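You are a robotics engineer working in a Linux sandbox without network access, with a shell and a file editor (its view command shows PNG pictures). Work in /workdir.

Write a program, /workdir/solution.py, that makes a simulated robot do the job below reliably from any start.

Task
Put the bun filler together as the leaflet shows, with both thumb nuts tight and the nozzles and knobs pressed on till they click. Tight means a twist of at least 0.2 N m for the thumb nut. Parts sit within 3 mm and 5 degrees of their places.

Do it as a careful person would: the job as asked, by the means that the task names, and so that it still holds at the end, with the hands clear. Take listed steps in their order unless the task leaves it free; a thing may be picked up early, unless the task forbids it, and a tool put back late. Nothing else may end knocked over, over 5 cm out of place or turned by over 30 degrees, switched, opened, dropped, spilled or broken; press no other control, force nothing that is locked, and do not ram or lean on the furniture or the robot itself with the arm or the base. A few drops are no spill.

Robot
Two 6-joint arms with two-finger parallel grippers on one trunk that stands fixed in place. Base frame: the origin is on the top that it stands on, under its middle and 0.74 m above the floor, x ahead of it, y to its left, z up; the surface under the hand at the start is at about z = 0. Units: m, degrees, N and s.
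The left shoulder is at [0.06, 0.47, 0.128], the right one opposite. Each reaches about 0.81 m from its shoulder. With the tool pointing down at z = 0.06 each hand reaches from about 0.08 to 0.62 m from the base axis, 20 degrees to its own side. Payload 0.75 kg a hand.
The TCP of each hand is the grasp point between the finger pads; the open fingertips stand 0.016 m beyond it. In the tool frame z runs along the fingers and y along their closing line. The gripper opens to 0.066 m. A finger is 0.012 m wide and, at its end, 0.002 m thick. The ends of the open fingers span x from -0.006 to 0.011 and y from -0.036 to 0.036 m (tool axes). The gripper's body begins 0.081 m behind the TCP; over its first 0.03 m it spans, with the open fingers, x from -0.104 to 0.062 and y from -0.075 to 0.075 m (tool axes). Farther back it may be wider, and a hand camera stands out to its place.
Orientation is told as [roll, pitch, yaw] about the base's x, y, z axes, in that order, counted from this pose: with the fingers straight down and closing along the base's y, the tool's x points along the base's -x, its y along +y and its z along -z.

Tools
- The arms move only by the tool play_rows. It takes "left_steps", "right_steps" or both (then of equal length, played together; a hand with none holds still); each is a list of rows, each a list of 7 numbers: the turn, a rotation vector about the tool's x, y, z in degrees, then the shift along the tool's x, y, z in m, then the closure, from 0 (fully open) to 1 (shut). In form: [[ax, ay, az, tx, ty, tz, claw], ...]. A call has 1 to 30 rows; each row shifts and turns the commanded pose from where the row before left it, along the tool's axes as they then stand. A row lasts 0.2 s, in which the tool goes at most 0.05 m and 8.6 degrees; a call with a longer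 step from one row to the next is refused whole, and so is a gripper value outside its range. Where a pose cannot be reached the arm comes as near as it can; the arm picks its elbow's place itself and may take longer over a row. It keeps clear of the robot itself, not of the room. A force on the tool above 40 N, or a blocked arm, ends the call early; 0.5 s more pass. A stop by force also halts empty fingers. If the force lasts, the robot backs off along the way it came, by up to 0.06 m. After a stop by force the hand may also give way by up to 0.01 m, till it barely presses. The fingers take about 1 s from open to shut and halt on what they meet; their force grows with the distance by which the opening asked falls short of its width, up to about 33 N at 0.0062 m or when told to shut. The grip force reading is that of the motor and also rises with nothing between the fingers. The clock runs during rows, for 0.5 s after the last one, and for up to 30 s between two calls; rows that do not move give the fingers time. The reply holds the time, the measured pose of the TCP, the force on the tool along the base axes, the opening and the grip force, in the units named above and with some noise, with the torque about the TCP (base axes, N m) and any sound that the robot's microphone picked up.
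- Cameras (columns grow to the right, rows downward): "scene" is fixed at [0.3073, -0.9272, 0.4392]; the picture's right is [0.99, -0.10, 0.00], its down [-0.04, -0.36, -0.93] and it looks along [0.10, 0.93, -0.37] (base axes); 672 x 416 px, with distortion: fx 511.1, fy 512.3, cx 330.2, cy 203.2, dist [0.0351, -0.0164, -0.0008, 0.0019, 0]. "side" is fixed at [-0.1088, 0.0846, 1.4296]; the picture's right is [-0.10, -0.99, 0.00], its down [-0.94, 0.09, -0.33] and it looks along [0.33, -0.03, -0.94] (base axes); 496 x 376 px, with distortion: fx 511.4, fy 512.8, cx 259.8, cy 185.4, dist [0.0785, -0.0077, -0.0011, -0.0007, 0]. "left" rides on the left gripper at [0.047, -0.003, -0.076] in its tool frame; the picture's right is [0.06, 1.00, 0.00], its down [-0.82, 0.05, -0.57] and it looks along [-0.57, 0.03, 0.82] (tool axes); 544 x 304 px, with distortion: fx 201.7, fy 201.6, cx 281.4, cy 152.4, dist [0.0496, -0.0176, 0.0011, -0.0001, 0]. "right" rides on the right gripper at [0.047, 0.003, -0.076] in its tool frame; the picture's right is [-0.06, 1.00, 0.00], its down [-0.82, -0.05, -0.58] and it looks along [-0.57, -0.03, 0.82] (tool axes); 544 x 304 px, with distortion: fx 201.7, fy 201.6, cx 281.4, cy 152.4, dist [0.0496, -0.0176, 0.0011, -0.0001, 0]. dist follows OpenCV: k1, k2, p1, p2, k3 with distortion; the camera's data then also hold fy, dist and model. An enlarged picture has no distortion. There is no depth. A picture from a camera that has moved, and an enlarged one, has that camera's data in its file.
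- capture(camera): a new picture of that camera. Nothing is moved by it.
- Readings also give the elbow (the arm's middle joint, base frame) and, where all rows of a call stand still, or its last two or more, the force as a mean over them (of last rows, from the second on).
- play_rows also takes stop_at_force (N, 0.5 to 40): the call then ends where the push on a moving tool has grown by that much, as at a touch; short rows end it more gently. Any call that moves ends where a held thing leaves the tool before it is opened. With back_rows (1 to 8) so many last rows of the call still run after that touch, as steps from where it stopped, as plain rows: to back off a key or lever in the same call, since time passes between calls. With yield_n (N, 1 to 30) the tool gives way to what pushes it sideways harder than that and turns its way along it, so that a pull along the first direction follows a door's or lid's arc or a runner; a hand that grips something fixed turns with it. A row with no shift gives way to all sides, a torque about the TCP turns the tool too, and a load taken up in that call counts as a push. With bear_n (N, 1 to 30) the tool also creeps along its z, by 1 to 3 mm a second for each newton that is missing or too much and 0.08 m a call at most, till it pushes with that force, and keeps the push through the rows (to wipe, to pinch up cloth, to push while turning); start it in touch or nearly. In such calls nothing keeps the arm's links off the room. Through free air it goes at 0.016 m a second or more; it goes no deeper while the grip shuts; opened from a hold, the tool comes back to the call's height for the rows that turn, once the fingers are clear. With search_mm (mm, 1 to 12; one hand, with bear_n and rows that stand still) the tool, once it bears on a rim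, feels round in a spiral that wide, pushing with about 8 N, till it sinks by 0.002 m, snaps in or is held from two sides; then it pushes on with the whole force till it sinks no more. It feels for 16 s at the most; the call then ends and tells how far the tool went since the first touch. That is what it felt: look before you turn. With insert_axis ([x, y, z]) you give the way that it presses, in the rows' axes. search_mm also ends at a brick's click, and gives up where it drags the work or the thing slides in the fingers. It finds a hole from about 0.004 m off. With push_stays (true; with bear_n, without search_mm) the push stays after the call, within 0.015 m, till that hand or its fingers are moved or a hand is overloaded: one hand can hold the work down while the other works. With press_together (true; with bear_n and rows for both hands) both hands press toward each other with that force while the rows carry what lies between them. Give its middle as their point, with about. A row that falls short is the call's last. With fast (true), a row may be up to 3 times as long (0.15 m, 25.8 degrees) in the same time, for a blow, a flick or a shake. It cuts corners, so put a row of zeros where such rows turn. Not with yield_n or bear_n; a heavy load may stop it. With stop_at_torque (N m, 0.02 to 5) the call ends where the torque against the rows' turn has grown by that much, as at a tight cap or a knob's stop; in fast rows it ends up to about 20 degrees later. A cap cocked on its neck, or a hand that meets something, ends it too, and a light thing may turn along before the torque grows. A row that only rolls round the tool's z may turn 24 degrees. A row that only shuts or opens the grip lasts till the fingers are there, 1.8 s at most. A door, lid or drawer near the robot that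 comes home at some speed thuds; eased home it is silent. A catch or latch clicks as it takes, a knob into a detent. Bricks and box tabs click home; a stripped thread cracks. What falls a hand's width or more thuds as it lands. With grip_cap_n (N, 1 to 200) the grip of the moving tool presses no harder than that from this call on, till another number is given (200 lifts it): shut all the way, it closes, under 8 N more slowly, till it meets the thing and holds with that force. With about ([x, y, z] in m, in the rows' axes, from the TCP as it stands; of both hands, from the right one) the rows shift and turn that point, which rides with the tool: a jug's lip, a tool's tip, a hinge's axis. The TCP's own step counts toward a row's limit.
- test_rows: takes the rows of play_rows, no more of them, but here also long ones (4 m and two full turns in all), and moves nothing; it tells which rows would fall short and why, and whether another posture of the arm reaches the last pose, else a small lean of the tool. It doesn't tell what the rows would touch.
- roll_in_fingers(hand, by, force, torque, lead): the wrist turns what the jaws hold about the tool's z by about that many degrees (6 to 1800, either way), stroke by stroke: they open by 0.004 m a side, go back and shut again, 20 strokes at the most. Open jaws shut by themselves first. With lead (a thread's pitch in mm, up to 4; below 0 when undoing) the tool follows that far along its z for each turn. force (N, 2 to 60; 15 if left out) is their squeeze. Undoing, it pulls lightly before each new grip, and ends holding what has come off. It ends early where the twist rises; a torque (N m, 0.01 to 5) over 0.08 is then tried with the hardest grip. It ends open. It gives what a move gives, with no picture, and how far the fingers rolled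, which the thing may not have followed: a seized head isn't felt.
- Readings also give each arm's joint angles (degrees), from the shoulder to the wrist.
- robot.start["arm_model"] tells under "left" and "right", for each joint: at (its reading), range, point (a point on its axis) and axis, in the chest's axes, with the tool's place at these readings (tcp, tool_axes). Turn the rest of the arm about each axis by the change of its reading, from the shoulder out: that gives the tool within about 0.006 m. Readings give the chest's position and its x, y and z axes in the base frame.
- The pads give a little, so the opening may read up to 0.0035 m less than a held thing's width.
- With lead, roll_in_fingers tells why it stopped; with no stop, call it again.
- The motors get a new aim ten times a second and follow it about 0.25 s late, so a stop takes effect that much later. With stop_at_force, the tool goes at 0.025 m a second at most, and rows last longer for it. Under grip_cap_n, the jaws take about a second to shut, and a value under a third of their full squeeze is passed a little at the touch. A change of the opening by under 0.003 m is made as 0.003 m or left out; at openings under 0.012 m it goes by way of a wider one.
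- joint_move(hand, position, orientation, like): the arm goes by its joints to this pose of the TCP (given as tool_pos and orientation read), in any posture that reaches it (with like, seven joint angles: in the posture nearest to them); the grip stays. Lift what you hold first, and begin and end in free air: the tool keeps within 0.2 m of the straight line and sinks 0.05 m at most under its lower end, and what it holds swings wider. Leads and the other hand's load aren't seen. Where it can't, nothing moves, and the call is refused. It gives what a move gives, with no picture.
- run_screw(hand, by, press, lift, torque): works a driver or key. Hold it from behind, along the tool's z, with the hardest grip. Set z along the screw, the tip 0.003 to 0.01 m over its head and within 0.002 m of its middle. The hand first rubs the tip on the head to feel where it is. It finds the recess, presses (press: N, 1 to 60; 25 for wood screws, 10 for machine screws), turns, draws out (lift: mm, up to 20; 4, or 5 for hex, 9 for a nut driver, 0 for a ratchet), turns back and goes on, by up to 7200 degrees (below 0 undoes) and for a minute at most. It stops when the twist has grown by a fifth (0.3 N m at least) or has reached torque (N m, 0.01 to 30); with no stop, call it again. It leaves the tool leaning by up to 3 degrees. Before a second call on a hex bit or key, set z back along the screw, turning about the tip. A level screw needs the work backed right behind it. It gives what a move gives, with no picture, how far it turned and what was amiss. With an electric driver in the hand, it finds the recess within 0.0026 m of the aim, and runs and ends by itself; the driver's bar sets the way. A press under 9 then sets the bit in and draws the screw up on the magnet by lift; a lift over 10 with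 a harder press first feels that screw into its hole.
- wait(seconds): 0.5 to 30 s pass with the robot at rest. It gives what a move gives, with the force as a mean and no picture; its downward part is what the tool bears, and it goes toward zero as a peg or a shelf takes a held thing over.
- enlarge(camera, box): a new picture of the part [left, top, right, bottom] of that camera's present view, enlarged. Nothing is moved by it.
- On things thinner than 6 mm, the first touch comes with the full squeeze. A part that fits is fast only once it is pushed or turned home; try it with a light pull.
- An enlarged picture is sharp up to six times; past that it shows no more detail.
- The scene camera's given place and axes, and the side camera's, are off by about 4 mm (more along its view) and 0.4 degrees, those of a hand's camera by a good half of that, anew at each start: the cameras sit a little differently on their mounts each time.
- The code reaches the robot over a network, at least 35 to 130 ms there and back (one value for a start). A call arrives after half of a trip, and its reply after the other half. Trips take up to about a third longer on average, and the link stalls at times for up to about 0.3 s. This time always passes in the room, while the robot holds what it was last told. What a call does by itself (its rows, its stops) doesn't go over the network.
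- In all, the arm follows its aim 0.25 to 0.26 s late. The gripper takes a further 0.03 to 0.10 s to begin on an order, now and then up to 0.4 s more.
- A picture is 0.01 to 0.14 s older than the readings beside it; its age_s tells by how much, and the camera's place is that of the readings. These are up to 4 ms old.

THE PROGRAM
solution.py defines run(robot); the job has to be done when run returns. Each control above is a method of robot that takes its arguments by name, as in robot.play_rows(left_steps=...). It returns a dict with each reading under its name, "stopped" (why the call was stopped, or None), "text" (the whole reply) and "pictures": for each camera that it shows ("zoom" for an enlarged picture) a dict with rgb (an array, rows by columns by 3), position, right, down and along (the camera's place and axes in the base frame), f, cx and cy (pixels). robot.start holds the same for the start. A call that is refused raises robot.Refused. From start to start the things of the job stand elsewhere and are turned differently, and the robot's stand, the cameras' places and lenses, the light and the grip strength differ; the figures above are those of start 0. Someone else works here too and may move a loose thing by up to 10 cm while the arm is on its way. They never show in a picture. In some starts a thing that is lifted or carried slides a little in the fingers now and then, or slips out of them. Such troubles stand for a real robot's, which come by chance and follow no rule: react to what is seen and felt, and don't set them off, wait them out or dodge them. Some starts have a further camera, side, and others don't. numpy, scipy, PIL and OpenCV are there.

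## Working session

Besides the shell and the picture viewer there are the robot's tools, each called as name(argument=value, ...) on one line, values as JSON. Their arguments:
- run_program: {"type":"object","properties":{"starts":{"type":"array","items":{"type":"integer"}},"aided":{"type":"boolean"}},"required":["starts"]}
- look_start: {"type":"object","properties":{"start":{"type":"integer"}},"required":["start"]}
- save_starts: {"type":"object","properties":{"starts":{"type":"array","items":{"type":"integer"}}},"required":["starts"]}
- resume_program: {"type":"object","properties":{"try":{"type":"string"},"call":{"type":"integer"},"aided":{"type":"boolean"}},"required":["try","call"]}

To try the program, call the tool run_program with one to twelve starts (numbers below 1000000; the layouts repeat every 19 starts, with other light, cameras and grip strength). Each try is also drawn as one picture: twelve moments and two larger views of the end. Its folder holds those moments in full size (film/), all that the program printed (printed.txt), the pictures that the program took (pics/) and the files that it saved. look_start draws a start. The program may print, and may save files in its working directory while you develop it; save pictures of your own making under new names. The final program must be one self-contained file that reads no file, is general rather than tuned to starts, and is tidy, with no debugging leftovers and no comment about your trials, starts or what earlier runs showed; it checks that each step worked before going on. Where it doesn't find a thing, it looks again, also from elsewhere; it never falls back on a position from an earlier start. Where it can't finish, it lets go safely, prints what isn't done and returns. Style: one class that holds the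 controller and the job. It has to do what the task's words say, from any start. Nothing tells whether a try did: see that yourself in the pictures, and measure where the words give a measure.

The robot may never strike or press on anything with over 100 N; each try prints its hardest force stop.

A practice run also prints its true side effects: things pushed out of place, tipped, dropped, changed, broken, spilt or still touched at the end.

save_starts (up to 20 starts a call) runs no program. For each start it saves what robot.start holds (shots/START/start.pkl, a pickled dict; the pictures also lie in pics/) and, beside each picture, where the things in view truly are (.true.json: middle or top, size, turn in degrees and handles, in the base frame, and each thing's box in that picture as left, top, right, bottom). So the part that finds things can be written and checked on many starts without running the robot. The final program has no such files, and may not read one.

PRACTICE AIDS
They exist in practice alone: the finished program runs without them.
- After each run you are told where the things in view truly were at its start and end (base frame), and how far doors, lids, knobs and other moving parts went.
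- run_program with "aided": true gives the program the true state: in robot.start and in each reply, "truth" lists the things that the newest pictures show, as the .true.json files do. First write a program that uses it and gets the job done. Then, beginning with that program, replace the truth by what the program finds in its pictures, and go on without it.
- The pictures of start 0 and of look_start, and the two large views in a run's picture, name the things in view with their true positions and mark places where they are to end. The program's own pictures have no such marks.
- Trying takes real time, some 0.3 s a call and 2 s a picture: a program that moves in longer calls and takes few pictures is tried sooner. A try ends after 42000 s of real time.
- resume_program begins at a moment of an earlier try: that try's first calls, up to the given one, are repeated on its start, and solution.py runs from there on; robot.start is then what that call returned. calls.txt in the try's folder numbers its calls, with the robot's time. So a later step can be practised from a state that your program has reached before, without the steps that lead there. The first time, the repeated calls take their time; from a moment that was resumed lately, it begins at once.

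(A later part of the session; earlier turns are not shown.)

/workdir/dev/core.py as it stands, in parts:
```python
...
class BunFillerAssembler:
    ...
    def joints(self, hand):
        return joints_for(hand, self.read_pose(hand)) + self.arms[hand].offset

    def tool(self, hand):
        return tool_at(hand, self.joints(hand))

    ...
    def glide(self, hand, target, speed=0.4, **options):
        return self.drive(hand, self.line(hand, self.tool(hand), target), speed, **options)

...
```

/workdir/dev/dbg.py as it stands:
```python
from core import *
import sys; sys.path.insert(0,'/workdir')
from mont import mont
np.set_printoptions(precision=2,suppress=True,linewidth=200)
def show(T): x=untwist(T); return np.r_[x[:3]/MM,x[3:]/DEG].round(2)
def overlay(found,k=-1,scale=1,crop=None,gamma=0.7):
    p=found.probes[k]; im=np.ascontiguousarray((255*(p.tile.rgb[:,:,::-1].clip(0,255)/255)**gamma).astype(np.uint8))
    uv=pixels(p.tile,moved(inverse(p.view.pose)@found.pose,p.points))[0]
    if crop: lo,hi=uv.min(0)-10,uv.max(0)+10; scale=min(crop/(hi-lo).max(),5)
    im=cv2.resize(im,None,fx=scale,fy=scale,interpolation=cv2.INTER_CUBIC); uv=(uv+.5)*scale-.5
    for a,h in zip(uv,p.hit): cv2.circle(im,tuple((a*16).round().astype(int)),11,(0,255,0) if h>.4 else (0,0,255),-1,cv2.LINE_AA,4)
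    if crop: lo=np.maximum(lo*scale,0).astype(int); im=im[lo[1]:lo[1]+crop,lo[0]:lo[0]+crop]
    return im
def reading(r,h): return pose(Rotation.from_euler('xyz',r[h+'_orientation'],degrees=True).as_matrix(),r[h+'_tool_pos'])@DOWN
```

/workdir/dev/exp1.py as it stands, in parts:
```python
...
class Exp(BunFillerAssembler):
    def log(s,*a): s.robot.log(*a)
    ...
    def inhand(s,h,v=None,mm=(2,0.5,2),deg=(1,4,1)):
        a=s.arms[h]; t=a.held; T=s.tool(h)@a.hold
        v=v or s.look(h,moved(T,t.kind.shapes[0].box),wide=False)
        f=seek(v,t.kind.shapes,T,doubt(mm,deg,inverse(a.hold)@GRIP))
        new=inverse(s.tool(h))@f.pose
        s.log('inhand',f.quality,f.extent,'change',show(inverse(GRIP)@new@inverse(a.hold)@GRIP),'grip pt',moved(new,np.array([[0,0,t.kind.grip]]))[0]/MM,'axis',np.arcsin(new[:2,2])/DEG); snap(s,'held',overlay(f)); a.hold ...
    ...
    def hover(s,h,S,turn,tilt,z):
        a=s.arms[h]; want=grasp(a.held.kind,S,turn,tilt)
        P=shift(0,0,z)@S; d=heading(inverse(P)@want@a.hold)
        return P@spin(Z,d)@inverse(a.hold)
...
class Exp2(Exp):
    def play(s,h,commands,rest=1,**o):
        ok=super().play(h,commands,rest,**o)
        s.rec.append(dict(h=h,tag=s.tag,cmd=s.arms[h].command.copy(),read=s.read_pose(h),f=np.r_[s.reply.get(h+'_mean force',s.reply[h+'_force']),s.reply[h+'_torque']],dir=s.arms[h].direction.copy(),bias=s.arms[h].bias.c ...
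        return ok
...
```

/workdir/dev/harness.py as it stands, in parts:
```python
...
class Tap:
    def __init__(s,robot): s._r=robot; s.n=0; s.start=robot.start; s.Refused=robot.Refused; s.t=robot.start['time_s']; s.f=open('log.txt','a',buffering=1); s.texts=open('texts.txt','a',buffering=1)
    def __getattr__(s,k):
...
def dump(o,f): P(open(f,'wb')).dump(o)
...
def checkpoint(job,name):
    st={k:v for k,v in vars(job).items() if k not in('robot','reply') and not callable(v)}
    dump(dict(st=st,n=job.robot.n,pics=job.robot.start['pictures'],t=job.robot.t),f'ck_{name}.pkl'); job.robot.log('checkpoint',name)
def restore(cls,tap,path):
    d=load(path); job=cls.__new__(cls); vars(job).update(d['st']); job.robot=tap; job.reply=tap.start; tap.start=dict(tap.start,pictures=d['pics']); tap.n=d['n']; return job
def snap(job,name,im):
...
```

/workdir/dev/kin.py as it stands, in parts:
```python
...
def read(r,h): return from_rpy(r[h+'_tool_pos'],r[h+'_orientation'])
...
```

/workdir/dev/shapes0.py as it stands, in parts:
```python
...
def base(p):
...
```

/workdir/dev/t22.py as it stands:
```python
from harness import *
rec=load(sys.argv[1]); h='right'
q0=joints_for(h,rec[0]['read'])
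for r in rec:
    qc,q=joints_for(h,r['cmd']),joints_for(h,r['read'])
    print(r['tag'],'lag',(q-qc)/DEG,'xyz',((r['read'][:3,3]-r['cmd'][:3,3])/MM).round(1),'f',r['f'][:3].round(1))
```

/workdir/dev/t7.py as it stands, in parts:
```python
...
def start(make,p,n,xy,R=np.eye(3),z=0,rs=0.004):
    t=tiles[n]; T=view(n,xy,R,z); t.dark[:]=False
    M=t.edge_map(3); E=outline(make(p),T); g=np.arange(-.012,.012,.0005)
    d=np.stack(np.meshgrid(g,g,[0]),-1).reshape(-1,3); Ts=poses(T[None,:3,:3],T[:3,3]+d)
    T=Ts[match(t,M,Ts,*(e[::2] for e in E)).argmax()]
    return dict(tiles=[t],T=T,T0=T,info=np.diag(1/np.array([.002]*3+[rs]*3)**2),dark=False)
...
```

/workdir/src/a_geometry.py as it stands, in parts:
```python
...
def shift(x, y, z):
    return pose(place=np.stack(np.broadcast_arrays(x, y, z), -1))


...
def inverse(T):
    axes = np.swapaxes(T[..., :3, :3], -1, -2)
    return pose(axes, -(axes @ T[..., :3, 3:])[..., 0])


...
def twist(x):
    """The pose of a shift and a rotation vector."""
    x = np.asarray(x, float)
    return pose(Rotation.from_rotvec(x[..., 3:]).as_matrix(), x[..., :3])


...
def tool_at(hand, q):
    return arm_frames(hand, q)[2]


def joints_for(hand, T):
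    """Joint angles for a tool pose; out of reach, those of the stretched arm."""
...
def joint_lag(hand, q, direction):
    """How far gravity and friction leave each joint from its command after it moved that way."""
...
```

```bash
cd /workdir; cut -d' ' -f3- runs/016_start0/log.txt | tr -s ' ' | sed 's/\[ /[/g'
```

```text
0 [0.2 -0.3 0.2] drift [0.5 -0. -4.7]
1 [-0.2 0.1 2.8] [0.2 -0.3 -0.2] drift [-0. 0.1 -5.6]
0 [0.8 -0.7 0.3] [-1.3 0.6 0.8] [1.3 1.3 6.4] [0.1 0.1 -5.2] [-2.1 -0.6 -3.9] drift [0.4 0. -6.1]
1 [0. 1.9 1.3] [0.3 -0.4 1.1] [-0.1 -2.3 1.7] [-0.1 0.6 1.1] [0.3 0.6 1.3] drift [0.4 0.8 -3.8]
0 [0.9 -0.5 1. ] [-1. -2.1 0.1] [0.9 2.8 3.7] [1. -0.1 1.2] [-2.8 -0.3 1.5] drift [2.5 -0.2 -3.2]
1 [0.2 0.2 -0.1] drift [-0.3 0.3 -4.7]
0 [2.1 0. 1.9] [1.8 0.5 2.5] [0.2 0.9 1.3] [-1.8 -0.7 -0.3] [-0.1 -0.8 -0.1] drift [1.4 0.9 -2.5]
1 [0.2 -1.9 -0.3] [-0.6 0.7 -1.4] [0.5 2.7 -0.8] [0.4 -2. -0.4] [-0.8 0.1 0.1] drift [-0.5 0.9 -4.8]
0 [1.7 -0.5 0.8] [0.8 -0.1 1.3] [0.3 -0.1 1.6] [-1.4 -0.1 2. ] [1.2 0.1 1.2] drift [0.6 0.2 -2.8]
1 [-1.1 -0.6 -3.2] [1.6 -0.1 -1. ] [-0.7 0. -0.4] [0.5 1.4 0.5] [1.3 -0.7 2.5] drift [0.3 0.2 -4.8]
0 [1.8 -0.3 -0.7] [0.5 1.2 -0.9] [-0.5 0.7 -0.9] [0.3 -2. -0.8] [0.3 -0.6 -0.6] drift [0.6 0.5 -4. ]
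1 [2.4 0.8 2.1] [0.7 -0.8 2.2] [-0.6 -1. 2.5] [0.5 0. 2.6] [1.2 -0.2 -1.1] drift [-0.2 0.9 -3.7]
0 [2.4 0.9 0.4] [-1.2 -0.1 -2.3] [1.3 -0.8 1.9] [0.8 -1.3 2. ] [0.6 0.1 2.2] drift [2.3 0.8 -1.9]
1 [0.8 0.5 3.1] [0.5 0.5 0.8] [-0.9 0.2 0.9] [0. -0. 0.7] drift [-0.7 -0.3 -7.4]
0 [0.1 -1.5 2.7] [0.4 0.1 0.9] [-1.2 -0.6 2.5] [1.4 1. 2.6] [0.7 1.2 -1.9] drift [0.4 -0. -5. ]
1 [0.3 -0. -0.1] drift [-0.4 0.7 -7.3]
0 [0.4 0.7 -0.5] [-0.7 0.3 -2.5] [0.9 -0. -0.3] [0.6 -0.4 0.5] [-2.2 -1. -0.4] drift [1.6 0.2 -2.6]
1 [1.8 0.4 2.1] [-1.3 -0.2 0.7] [1.6 -0.2 -0.3] [-0.9 -0.2 -0.8] [-1. -0.2 -0.9] drift [0.4 1.5 -2.1]
0 [0.4 2.2 1.3] [-1. 1.3 -0.7] [1. -0.2 -0.8] [1. -0.4 -0.9] [-1.8 -0.3 -2.2] drift [0. 0.3 -2.9]
1 [1.2 0.5 3. ] [0.4 0.8 1.5] [-0.8 0.9 0.1] [-0.4 0.6 -1.5] [1. -0.8 -0.4] drift [-0.2 -0.2 -3.4]
0 [0.6 -0.9 3.5] [0.2 0.3 0.4] drift [0.3 0.2 -6.1]
1 [1.4 1.1 2.9] [-0.5 0.9 -0.1] [-0.8 0.2 -0.2] [1.4 -0. 0.1] [-1.6 -0. -0.2] drift [1.4 2. -2.7]
0 [2.2 0.8 3.9] [1.3 0.7 1.3] [-0.4 -0.2 0. ] [-0.6 -1. -0.8] [0.1 -0.4 -0.6] drift [1.7 0.6 -2.4]
1 [1.8 0. 2. ] [-0.9 1.1 -0.6] [-1. 0.9 -0.7] [-0.6 -0.9 -1.5] [0.9 -0.2 -1.4] drift [0.2 0.7 -2.4]
0 [-0.9 -0.8 2.2] [0.6 0.5 -0. ] [-0.9 1. -1.4] [-0.9 0.4 -1.5] [1.7 0.4 1. ] drift [1.1 -0. -4.2]
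1 [2.9 1.9 1.9] [0.1 -1.8 0.2] [0.4 -0.6 -0.8] [-0.9 1.1 -0.6] [-0.6 0.9 -0.4] drift [-0.7 0.9 -1.3]
0 [1. -0.2 2. ] [-1.9 0.2 -0. ] [3.3 2.1 2.7] [-0.1 0.7 -0.1] [-0.4 -0.7 -0.5] drift [-0.9 0.2 -5. ]
1 [0.1 -1.1 1.3] [-0.7 0.7 0.5] [1.5 0.8 0.5] [-0.8 0.6 -0.3] [-0.9 0.4 -0.3] drift [0.1 0.1 -2.2]
0 [0.6 2.8 1.3] [0.3 0.6 0.6] [-0.3 0.4 0.4] [-0.2 -0.1 0.3] drift [1.1 0.1 -4.2]
1 [0.7 -0.8 2.5] [0.1 1.9 0.5] [-1.5 0.4 -0.1] [-0.1 -0.4 -0.1] drift [0. 0.8 -2.1]
0 [0.3 0.3 2.1] [-0.8 -0. 0.5] [2. 0.1 0.9] [-0.9 0.7 -1.2] [-0.2 0.1 -1.7] drift [1.2 -0.7 -3.1]
1 [0.2 -0.6 2.3] [0.2 -0.8 1.6] [0. 0.4 1.1] drift [-1.9 -0.2 -5. ]
```

```bash
cd /workdir; cat >> dev/exp1.py <<'E'
class Exp7(Exp):
    def main(s):
        h='right'; a=s.arms[h]; rng=np.random.default_rng(0); tilt=0
        seat=shift(*np.array((*INLETS[1],DECK))*MM); turn=(50+90)*DEG
        S=s.base@seat@twist(np.r_[-.25*MM,.05*MM,.98*MM,0,0,0])
        at=lambda:(inverse(S)@s.tool(h)@a.hold)[:3,3]/MM
        for i in range(16):
            off=rng.normal(size=2)*1.0*MM
            H=lambda z,o=off:shift(*o,0)@s.hover(h,S,turn,tilt,z*MM)
            s.glide(h,H(22)); s.glide(h,H(11)); p0=at(); bias=a.bias.copy()
            s.glide(h,shift(0,0,-.009)@s.tool(h)); a.bias=bias; p1=at(); msg=f'from {p0.round(1)} to {p1.round(1)} F {s.reply[h+"_force"][2]}'
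            for n in range(3):
                if at()[2]<5: break
                ang=np.arange(1,25)*2*np.pi/8; r=np.linspace(.5,2,24)*MM
                path=[H(2,r_*np.array([np.cos(t),np.sin(t)])) for r_,t in zip(r,ang)]
                before=s.joints(h); cmds=[]
                for q in joints_for(h,np.array(path)):
                    a.direction=np.clip(a.direction+(q-before)/(.1*DEG),-1,1); a.direction[1]=1; before=q
                    cmds.append(q-a.offset-joint_lag(h,q,a.direction)-a.bias)
                s.play(h,tool_at(h,cmds)); msg+=f' | stir {at().round(1)} F {s.reply[h+"_force"][2]}'
            s.log(msg)
        s.glide(h,H(22)); s.inhand(h)
E
sed -i 's/restore(Exp6,tap,.*)/restore(Exp7,tap,"\/workdir\/runs\/015_start0\/ck_hover.pkl")/' solution.py; cat solution.py; sed -n 125,129p runs/015_start0/calls.txt
```

```text
import sys; sys.path.insert(0,'/workdir/dev')
from harness import *
from exp1 import *
def run(robot):
    tap=Tap(robot); job=restore(Exp7,tap,"/workdir/runs/015_start0/ck_hover.pkl")
    try: job.main()
    except Exception: tap.log(traceback.format_exc())
125 152.8 s enlarge
126 152.9 s enlarge
127 155.0 s play_rows
128 156.0 s play_rows
129 157.0 s play_rows
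```

```bash
cd /workdir; sed -n 123,124p runs/015_start0/calls.txt; python - <<'E'
p='dev/harness.py'; s=open(p).read()
s=s.replace("if k not in('robot','reply') and","if k not in('robot',) and")
s=s.replace("job.robot=tap; job.reply=tap.start;","job.robot=tap; job.reply=d['st'].get('reply',tap.start);")
s=s.replace("tap.n=d['n']; return job","tap.n=d['n']-back; return job").replace("def restore(cls,tap,path):","def restore(cls,tap,path,back=0):")
s=s.replace("s.t=robot.start['time_s']","s.t=robot.start.get('time_s',0)")
open(p,'w').write(s)
E
sed -i 's/ck_hover.pkl")/ck_hover.pkl",3)/' solution.py
```

```text
123 149.2 s enlarge
124 152.8 s play_rows
```

resume_program(try="015_start0", call=124)

```text
start 0: the program ran to its end; ended at 381 s after 80 calls; force stops 0; side effects: fl inlet1 is still touched; picture: runs/017_start0/film.png
truly, at the start (base frame, m): filler base middle [0.404, 0.005, 0.076], turned -90.0 degrees; inlet valve middle [0.282, 0.111, 0.011], turned -2.0 degrees; outlet valve middle [0.475, -0.188, 0.011], turned 172.0 degrees; pump barrel middle [0.193, 0.233, 0.035], turned -137.0 degrees; piston middle [0.638, -0.284, 0.044], turned 81.0 degrees; rod guide middle [0.47, -0.263, 0.008], turned 119.0 degrees; inlet valve middle [0.323, -0.285, 0.011], turned 68.0 degrees; outlet valve middle [0.444, -0.332, 0.011], turned -169.0 degrees; pump barrel middle [0.245, 0.395, 0.035], turned -36.0 degrees; piston middle [0.156, -0.262, 0.044], turned -156.0 degrees; rod guide middle [0.513, -0.074, 0.008], turned -97.0 degrees; clamp plate middle [0.17, 0.075, 0.005], turned 67.0 degrees; push bar middle [0.381, 0.266, 0.007], turned -153.0 degrees; hopper lid middle [0.585, 0.338, 0.018], turned 109.0 degrees; thumb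 nut middle [0.34, -0.228, 0.011], turned 26.0 degrees; nozzle middle [0.169, -0.168, 0.018], turned 114.0 degrees
truly, at the end (base frame, m): filler base middle [0.404, 0.005, 0.076], turned -90.0 degrees; inlet valve middle [0.282, 0.111, 0.011], turned -2.0 degrees; outlet valve middle [0.475, -0.188, 0.011], turned 172.0 degrees; pump barrel middle [0.193, 0.233, 0.035], turned -137.0 degrees; piston middle [0.638, -0.284, 0.044], turned 81.0 degrees; rod guide middle [0.47, -0.263, 0.008], turned 119.0 degrees; inlet valve middle [0.425, -0.077, 0.072], turned 83.0 degrees; outlet valve middle [0.444, -0.332, 0.011], turned -169.0 degrees; pump barrel middle [0.245, 0.395, 0.035], turned -36.0 degrees; piston middle [0.156, -0.262, 0.044], turned -156.0 degrees; rod guide middle [0.513, -0.074, 0.008], turned -97.0 degrees; clamp plate middle [0.17, 0.075, 0.005], turned 67.0 degrees; push bar middle [0.381, 0.266, 0.007], turned -153.0 degrees; hopper lid middle [0.585, 0.338, 0.018], turned 109.0 degrees; thumb nut middle [0.34, -0.228, 0.011], turned 26.0 degrees; nozzle middle [0.169, -0.168, 0.018], turned 114.0 degrees
```

```bash
cd /workdir; cut -d' ' -f3- runs/017_start0/log.txt | tr -s ' ' | sed 's/\[ /[/g'
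```

```text
from [-1.2 -0.5 12. ] to [-1.3 1.1 4.4] F 10.7
from [-0.2 0.7 11.5] to [-0.3 0.8 7.1] F 15.9 | stir [-0.7 0.8 3. ] F 2.2
from [0.9 -0.5 12.1] to [0. 0.3 6.2] F 9.6 | stir [-0.6 0.6 3.9] F 1.2
from [-1.1 0.4 7.9] to [-0.9 0.8 7.5] F 17.0 | stir [-0.8 0.8 4. ] F 0.1
from [0.1 0.9 11.6] to [0.7 0.3 3.8] F 13.1
from [-0.9 -0.6 12.2] to [-1.8 1. 9.2] F 7.0 | stir [-2.8 2.2 9.2] F 2.8 | stir [-2.8 2.4 9.2] F 2.4 | stir [-2.6 2.6 9.1] F 5.7
from [0.4 -1.8 12.4] to [-0.1 -0.6 7.1] F 10.4 | stir [-0. 0.2 3.6] F 1.5
from [0.9 -0.6 14.2] to [0. 0.3 6.8] F 7.8 | stir [-0.2 0.2 3.1] F 2.4
from [-1.5 0.9 12.6] to [-2. 1.3 8.7] F 11.4 | stir [-0.3 0.4 3.4] F -0.4
from [-3.6 1.6 15.9] to [-5.8 3.1 9. ] F 12.8 | stir [-4.3 2.9 8.9] F 2.4 | stir [-4.1 2.9 8.8] F 2.2 | stir [-4.3 3.1 8.8] F 3.1
from [-6.2 2.3 17.5] to [-8.9 4.2 10.4] F 3.3 | stir [-4.1 3.1 8.9] F 3.2 | stir [-4.9 4. 8.8] F 3.2 | stir [-5.2 4.5 8.7] F 3.9
from [-4. 3. 16.6] to [-6.6 5.7 9.2] F 2.7 | stir [-4.8 4. 8.5] F 0.3 | stir [-4.6 3.9 8.4] F 1.8 | stir [-4.8 4.2 8.4] F 2.8
from [-3.2 3.8 14.2] to [-5.2 6.6 8.5] F 6.8 | stir [-4.6 5.8 8.5] F 2.8 | stir [-4.7 5.7 8.5] F 1.8 | stir [-4.7 5.3 8.4] F 1.4
from [-4.1 4.5 19.7] to [-7.2 7.2 10.6] F -1.8 | stir [-4.6 4.6 8.4] F 1.7 | stir [-4.9 4.8 8.4] F 0.2 | stir [-4.4 4.5 8.4] F 0.6
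from [-5.9 3.9 20.3] to [-9.4 7.2 12.2] F 0.4 | stir [-5.5 5.4 8.2] F 1.4 | stir [-5.9 6. 8.4] F 0.6 | stir [-5. 6.2 8.2] F -0.1
from [-6.5 4.8 20.5] to [-11. 7.4 11. ] F -1.1 | stir [-7.6 5.3 8.2] F 0.7 | stir [-8. 5.9 8.3] F 0.4 | stir [-7.3 5.5 7.9] F 0.9
inhand 0.67 61.20 change [-0.14 0.05 -0.88 0.32 -3.5 0. ] grip pt [3.64 -0.08 12.34] axis [4.59 0.66]
```

```bash
cd /workdir; cat >> dev/exp1.py <<'E'
class Exp8(Exp2):
    def main(s):
        s.rec=[]; s.tag='go'
        try:
            h='right'; a=s.arms[h]; turn=(50+90)*DEG
            S=s.base@shift(.118,-.01,.037)
            for tilt in (0,):
                s.glide(h,s.hover(h,S,turn,tilt,.03)); s.glide(h,s.hover(h,S,turn,tilt,.005)); C=a.command.copy()
                for z in list(range(3,46,3))+list(range(39,-19,-6)):
                    s.tag=f'{z}'; s.play(h,[shift(0,0,-z*MM)@C],2); s.rec[-1]['tag']+=f" at {show(inverse(S)@s.tool(h)@a.hold)[:5].round(1)}"
                    if s.reply['stopped']: break
            s.inhand(h)
        finally: dump(s.rec,'rec.pkl')
E
sed -i 's/restore(Exp7,/restore(Exp8,/' solution.py
```

```text
(no output)
```

resume_program(try="015_start0", call=124)

```text
start 0: the program ran to its end; ended at 185 s after 28 calls; force stops 0; side effects: fl inlet1 is still touched; picture: runs/018_start0/film.png
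truly, at the start (base frame, m): filler base middle [0.404, 0.005, 0.076], turned -90.0 degrees; inlet valve middle [0.282, 0.111, 0.011], turned -2.0 degrees; outlet valve middle [0.475, -0.188, 0.011], turned 172.0 degrees; pump barrel middle [0.193, 0.233, 0.035], turned -137.0 degrees; piston middle [0.638, -0.284, 0.044], turned 81.0 degrees; rod guide middle [0.47, -0.263, 0.008], turned 119.0 degrees; inlet valve middle [0.323, -0.285, 0.011], turned 68.0 degrees; outlet valve middle [0.444, -0.332, 0.011], turned -169.0 degrees; pump barrel middle [0.245, 0.395, 0.035], turned -36.0 degrees; piston middle [0.156, -0.262, 0.044], turned -156.0 degrees; rod guide middle [0.513, -0.074, 0.008], turned -97.0 degrees; clamp plate middle [0.17, 0.075, 0.005], turned 67.0 degrees; push bar middle [0.381, 0.266, 0.007], turned -153.0 degrees; hopper lid middle [0.585, 0.338, 0.018], turned 109.0 degrees; thumb nut middle [0.34, -0.228, 0.011], turned 26.0 degrees; nozzle middle [0.169, -0.168, 0.018], turned 114.0 degrees
truly, at the end (base frame, m): filler base middle [0.404, 0.005, 0.076], turned -90.0 degrees; inlet valve middle [0.282, 0.111, 0.011], turned -2.0 degrees; outlet valve middle [0.475, -0.188, 0.011], turned 172.0 degrees; pump barrel middle [0.193, 0.233, 0.035], turned -137.0 degrees; piston middle [0.638, -0.284, 0.044], turned 81.0 degrees; rod guide middle [0.47, -0.263, 0.008], turned 119.0 degrees; inlet valve middle [0.39, -0.116, 0.054], turned 84.0 degrees; outlet valve middle [0.444, -0.332, 0.011], turned -169.0 degrees; pump barrel middle [0.245, 0.395, 0.035], turned -36.0 degrees; piston middle [0.156, -0.262, 0.044], turned -156.0 degrees; rod guide middle [0.513, -0.074, 0.008], turned -97.0 degrees; clamp plate middle [0.17, 0.075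, 0.005], turned 67.0 degrees; push bar middle [0.381, 0.266, 0.007], turned -153.0 degrees; hopper lid middle [0.585, 0.338, 0.018], turned 109.0 degrees; thumb nut middle [0.34, -0.228, 0.011], turned 26.0 degrees; nozzle middle [0.169, -0.168, 0.018], turned 114.0 degrees
```

```bash
cd /workdir/dev; python t22.py ../runs/018_start0/rec.pkl| tr -s ' ' | sed 's/\[ /[/g'; cat ../runs/018_start0/log.txt
```

```text
go lag [-0.24 1.45 -0.14 0.28 0.21 -0.21] xyz [0.2 -1.4 -11.8] f [10.3 9.1 0.8]
go lag [0.01 -0.78 -0.51 0.22 0.48 0.04] xyz [0.5 1.8 9.2] f [0.9 1.3 3.7]
3 at [-1.7 0.2 2.8 0. -0.1] lag [0.01 -0.65 -0.64 0.22 0.48 -0.06] xyz [0.9 2.2 8.8] f [1.2 0.8 3.5]
6 at [-1. -0.6 0.5 -0.1 -0.1] lag [0.03 -0.86 -0.44 0.21 0.59 -0.05] xyz [0.1 1.5 9.6] f [1.5 1.8 9.9]
9 at [-1.4 -0.2 0.6 0.1 -0.1] lag [0.01 -1.08 -0.66 0.23 0.83 -0.08] xyz [0.5 1.9 12.6] f [2.2 1.9 12.9]
12 at [-2.2 0.7 0.4 0.6 -0.2] lag [0.03 -1.36 -0.77 0.18 0.81 0.04] xyz [1.2 2.6 15.5] f [2.4 2.7 17.7]
15 at [-2.4 0.9 0.5 1. -0.2] lag [0.02 -1.83 -0.55 0.22 0.67 0.03] xyz [1.2 2.7 18.5] f [2.2 1.5 19.7]
18 at [-2.8 1.3 0.4 1.3 -0.2] lag [0.01 -2.08 -0.69 0.25 0.86 -0. ] xyz [1.5 3. 21.4] f [0.9 1.4 21.7]
21 at [-3.2 1.6 0.5 1.5 -0.4] lag [0.06 -2.36 -0.83 0.17 1.07 0.05] xyz [1.7 3.4 24.5] f [0.1 -0.3 23. ]
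24 at [-3.8 2.2 -0.8 2. -0.4] lag [0.04 -2.66 -0.65 0.21 0.8 0.03] xyz [2.1 3.8 26.2] f [0. 0.7 25.1]
27 at [-4.3 2.6 -1.3 2.2 -0.4] lag [0.03 -2.86 -0.81 0.23 0.95 0.01] xyz [2.5 4.3 28.7] f [-1. -0.8 25.5]
30 at [-4.9 3.4 -2.4 2.6 -0.4] lag [0.01 -3.07 -0.82 0.26 0.87 -0.12] xyz [3.1 4.8 30.6] f [-2. -1.6 25.4]
33 at [-5.9 4. -2.7 2.9 -0.5] lag [0.06 -3.29 -0.98 0.2 0.95 0.05] xyz [3.6 5.7 33.3] f [-3.3 -3.3 26.2]
36 at [-6.3 4.7 -3.8 3.1 -0.5] lag [0.03 -3.45 -1.08 0.22 1.01 -0.09] xyz [4.2 6.1 35.2] f [-4.4 -3.2 26.9]
39 at [-6.6 5.3 -4.6 3.5 -0.5] lag [0. -3.76 -0.99 0.25 0.93 -0.03] xyz [4.6 6.3 37.4] f [-4.4 -4.5 32.9]
42 at [-7. 5.5 -4.4 3.6 -0.5] lag [0. -4. -1.19 0.27 1.27 -0.06] xyz [4.8 6.6 40.5] f [-6.7 -6.6 34. ]
45 at [-7.2 5.9 -4.5 3.7 -0.6] lag [0.03 -4.24 -1.37 0.18 1.58 0.08] xyz [5.1 6.8 43.5] f [-7.8 -7.4 37.9]
39 at [-7.6 6.2 -4.3 3.8 -0.6] lag [0.03 -3.75 -1.07 0.18 0.69 0.13] xyz [5.4 7.2 37.7] f [-3.4 -2.8 31.7]
33 at [-7.7 6.2 -4.3 3.7 -0.6] lag [0.04 -3.2 -0.82 0.15 -0. 0.19] xyz [5.4 7.3 31.7] f [-6.7 -7. 19.9]
27 at [-7.5 6.1 -4.3 3.2 -0.6] lag [0.05 -2.46 -0.9 0.1 -0.26 0.13] xyz [5.5 7.3 25.7] f [-3.8 -4. 14.4]
21 at [-7.1 5.6 -4.4 2.7 -0.5] lag [0.03 -1.76 -0.91 0.15 -0.46 0.01] xyz [5.2 7. 19.6] f [-2.9 -2.2 11.4]
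15 at [-4.2 2.9 -4.5 1.4 -0.4] lag [0.03 -1.25 -0.58 0.14 -0.2 -0. ] xyz [3. 4.4 13.5] f [-4.1 -4.1 7.1]
9 at [-2.3 0.9 -4.4 0.2 -0.2] lag [0.04 -0.6 -0.52 0.13 0.1 0.01] xyz [1.4 2.8 7.7] f [-6.8 -7. 1.8]
3 at [-0.7 -0.6 -3.2 -0.6 -0.2] lag [0.06 -0.17 -0.3 0.06 0.15 0.15] xyz [0.2 1.4 2.9] f [-7.3 -7.7 -0.9]
-3 at [0.4 -1.6 -2. -1.2 -0.1] lag [0.04 0.26 -0.07 0.11 0. 0.12] xyz [-0.5 0.5 -1.9] f [-5.5 -6.1 -2.1]
-9 at [2.2 -3. -1.2 -1.8 -0.1] lag [0.04 0.58 0.43 0.04 -0.22 0.16] xyz [-1.7 -1.1 -7.1] f [-3.6 -3.8 -3.4]
-15 at [2.3 -3.2 2. -2.2 -0. ] lag [0.06 0.92 0.4 0.01 -0.24 0.09] xyz [-1.8 -1.1 -9.9] f [-2.6 -2.4 -3.8]
[152 185s] inhand 0.66 68.40 change [ 1.73 -0.03 -5.83 -0.12  0.9  -0.  ] grip pt [ 5.6  -0.15  7.34] axis [0.2  0.22]
```

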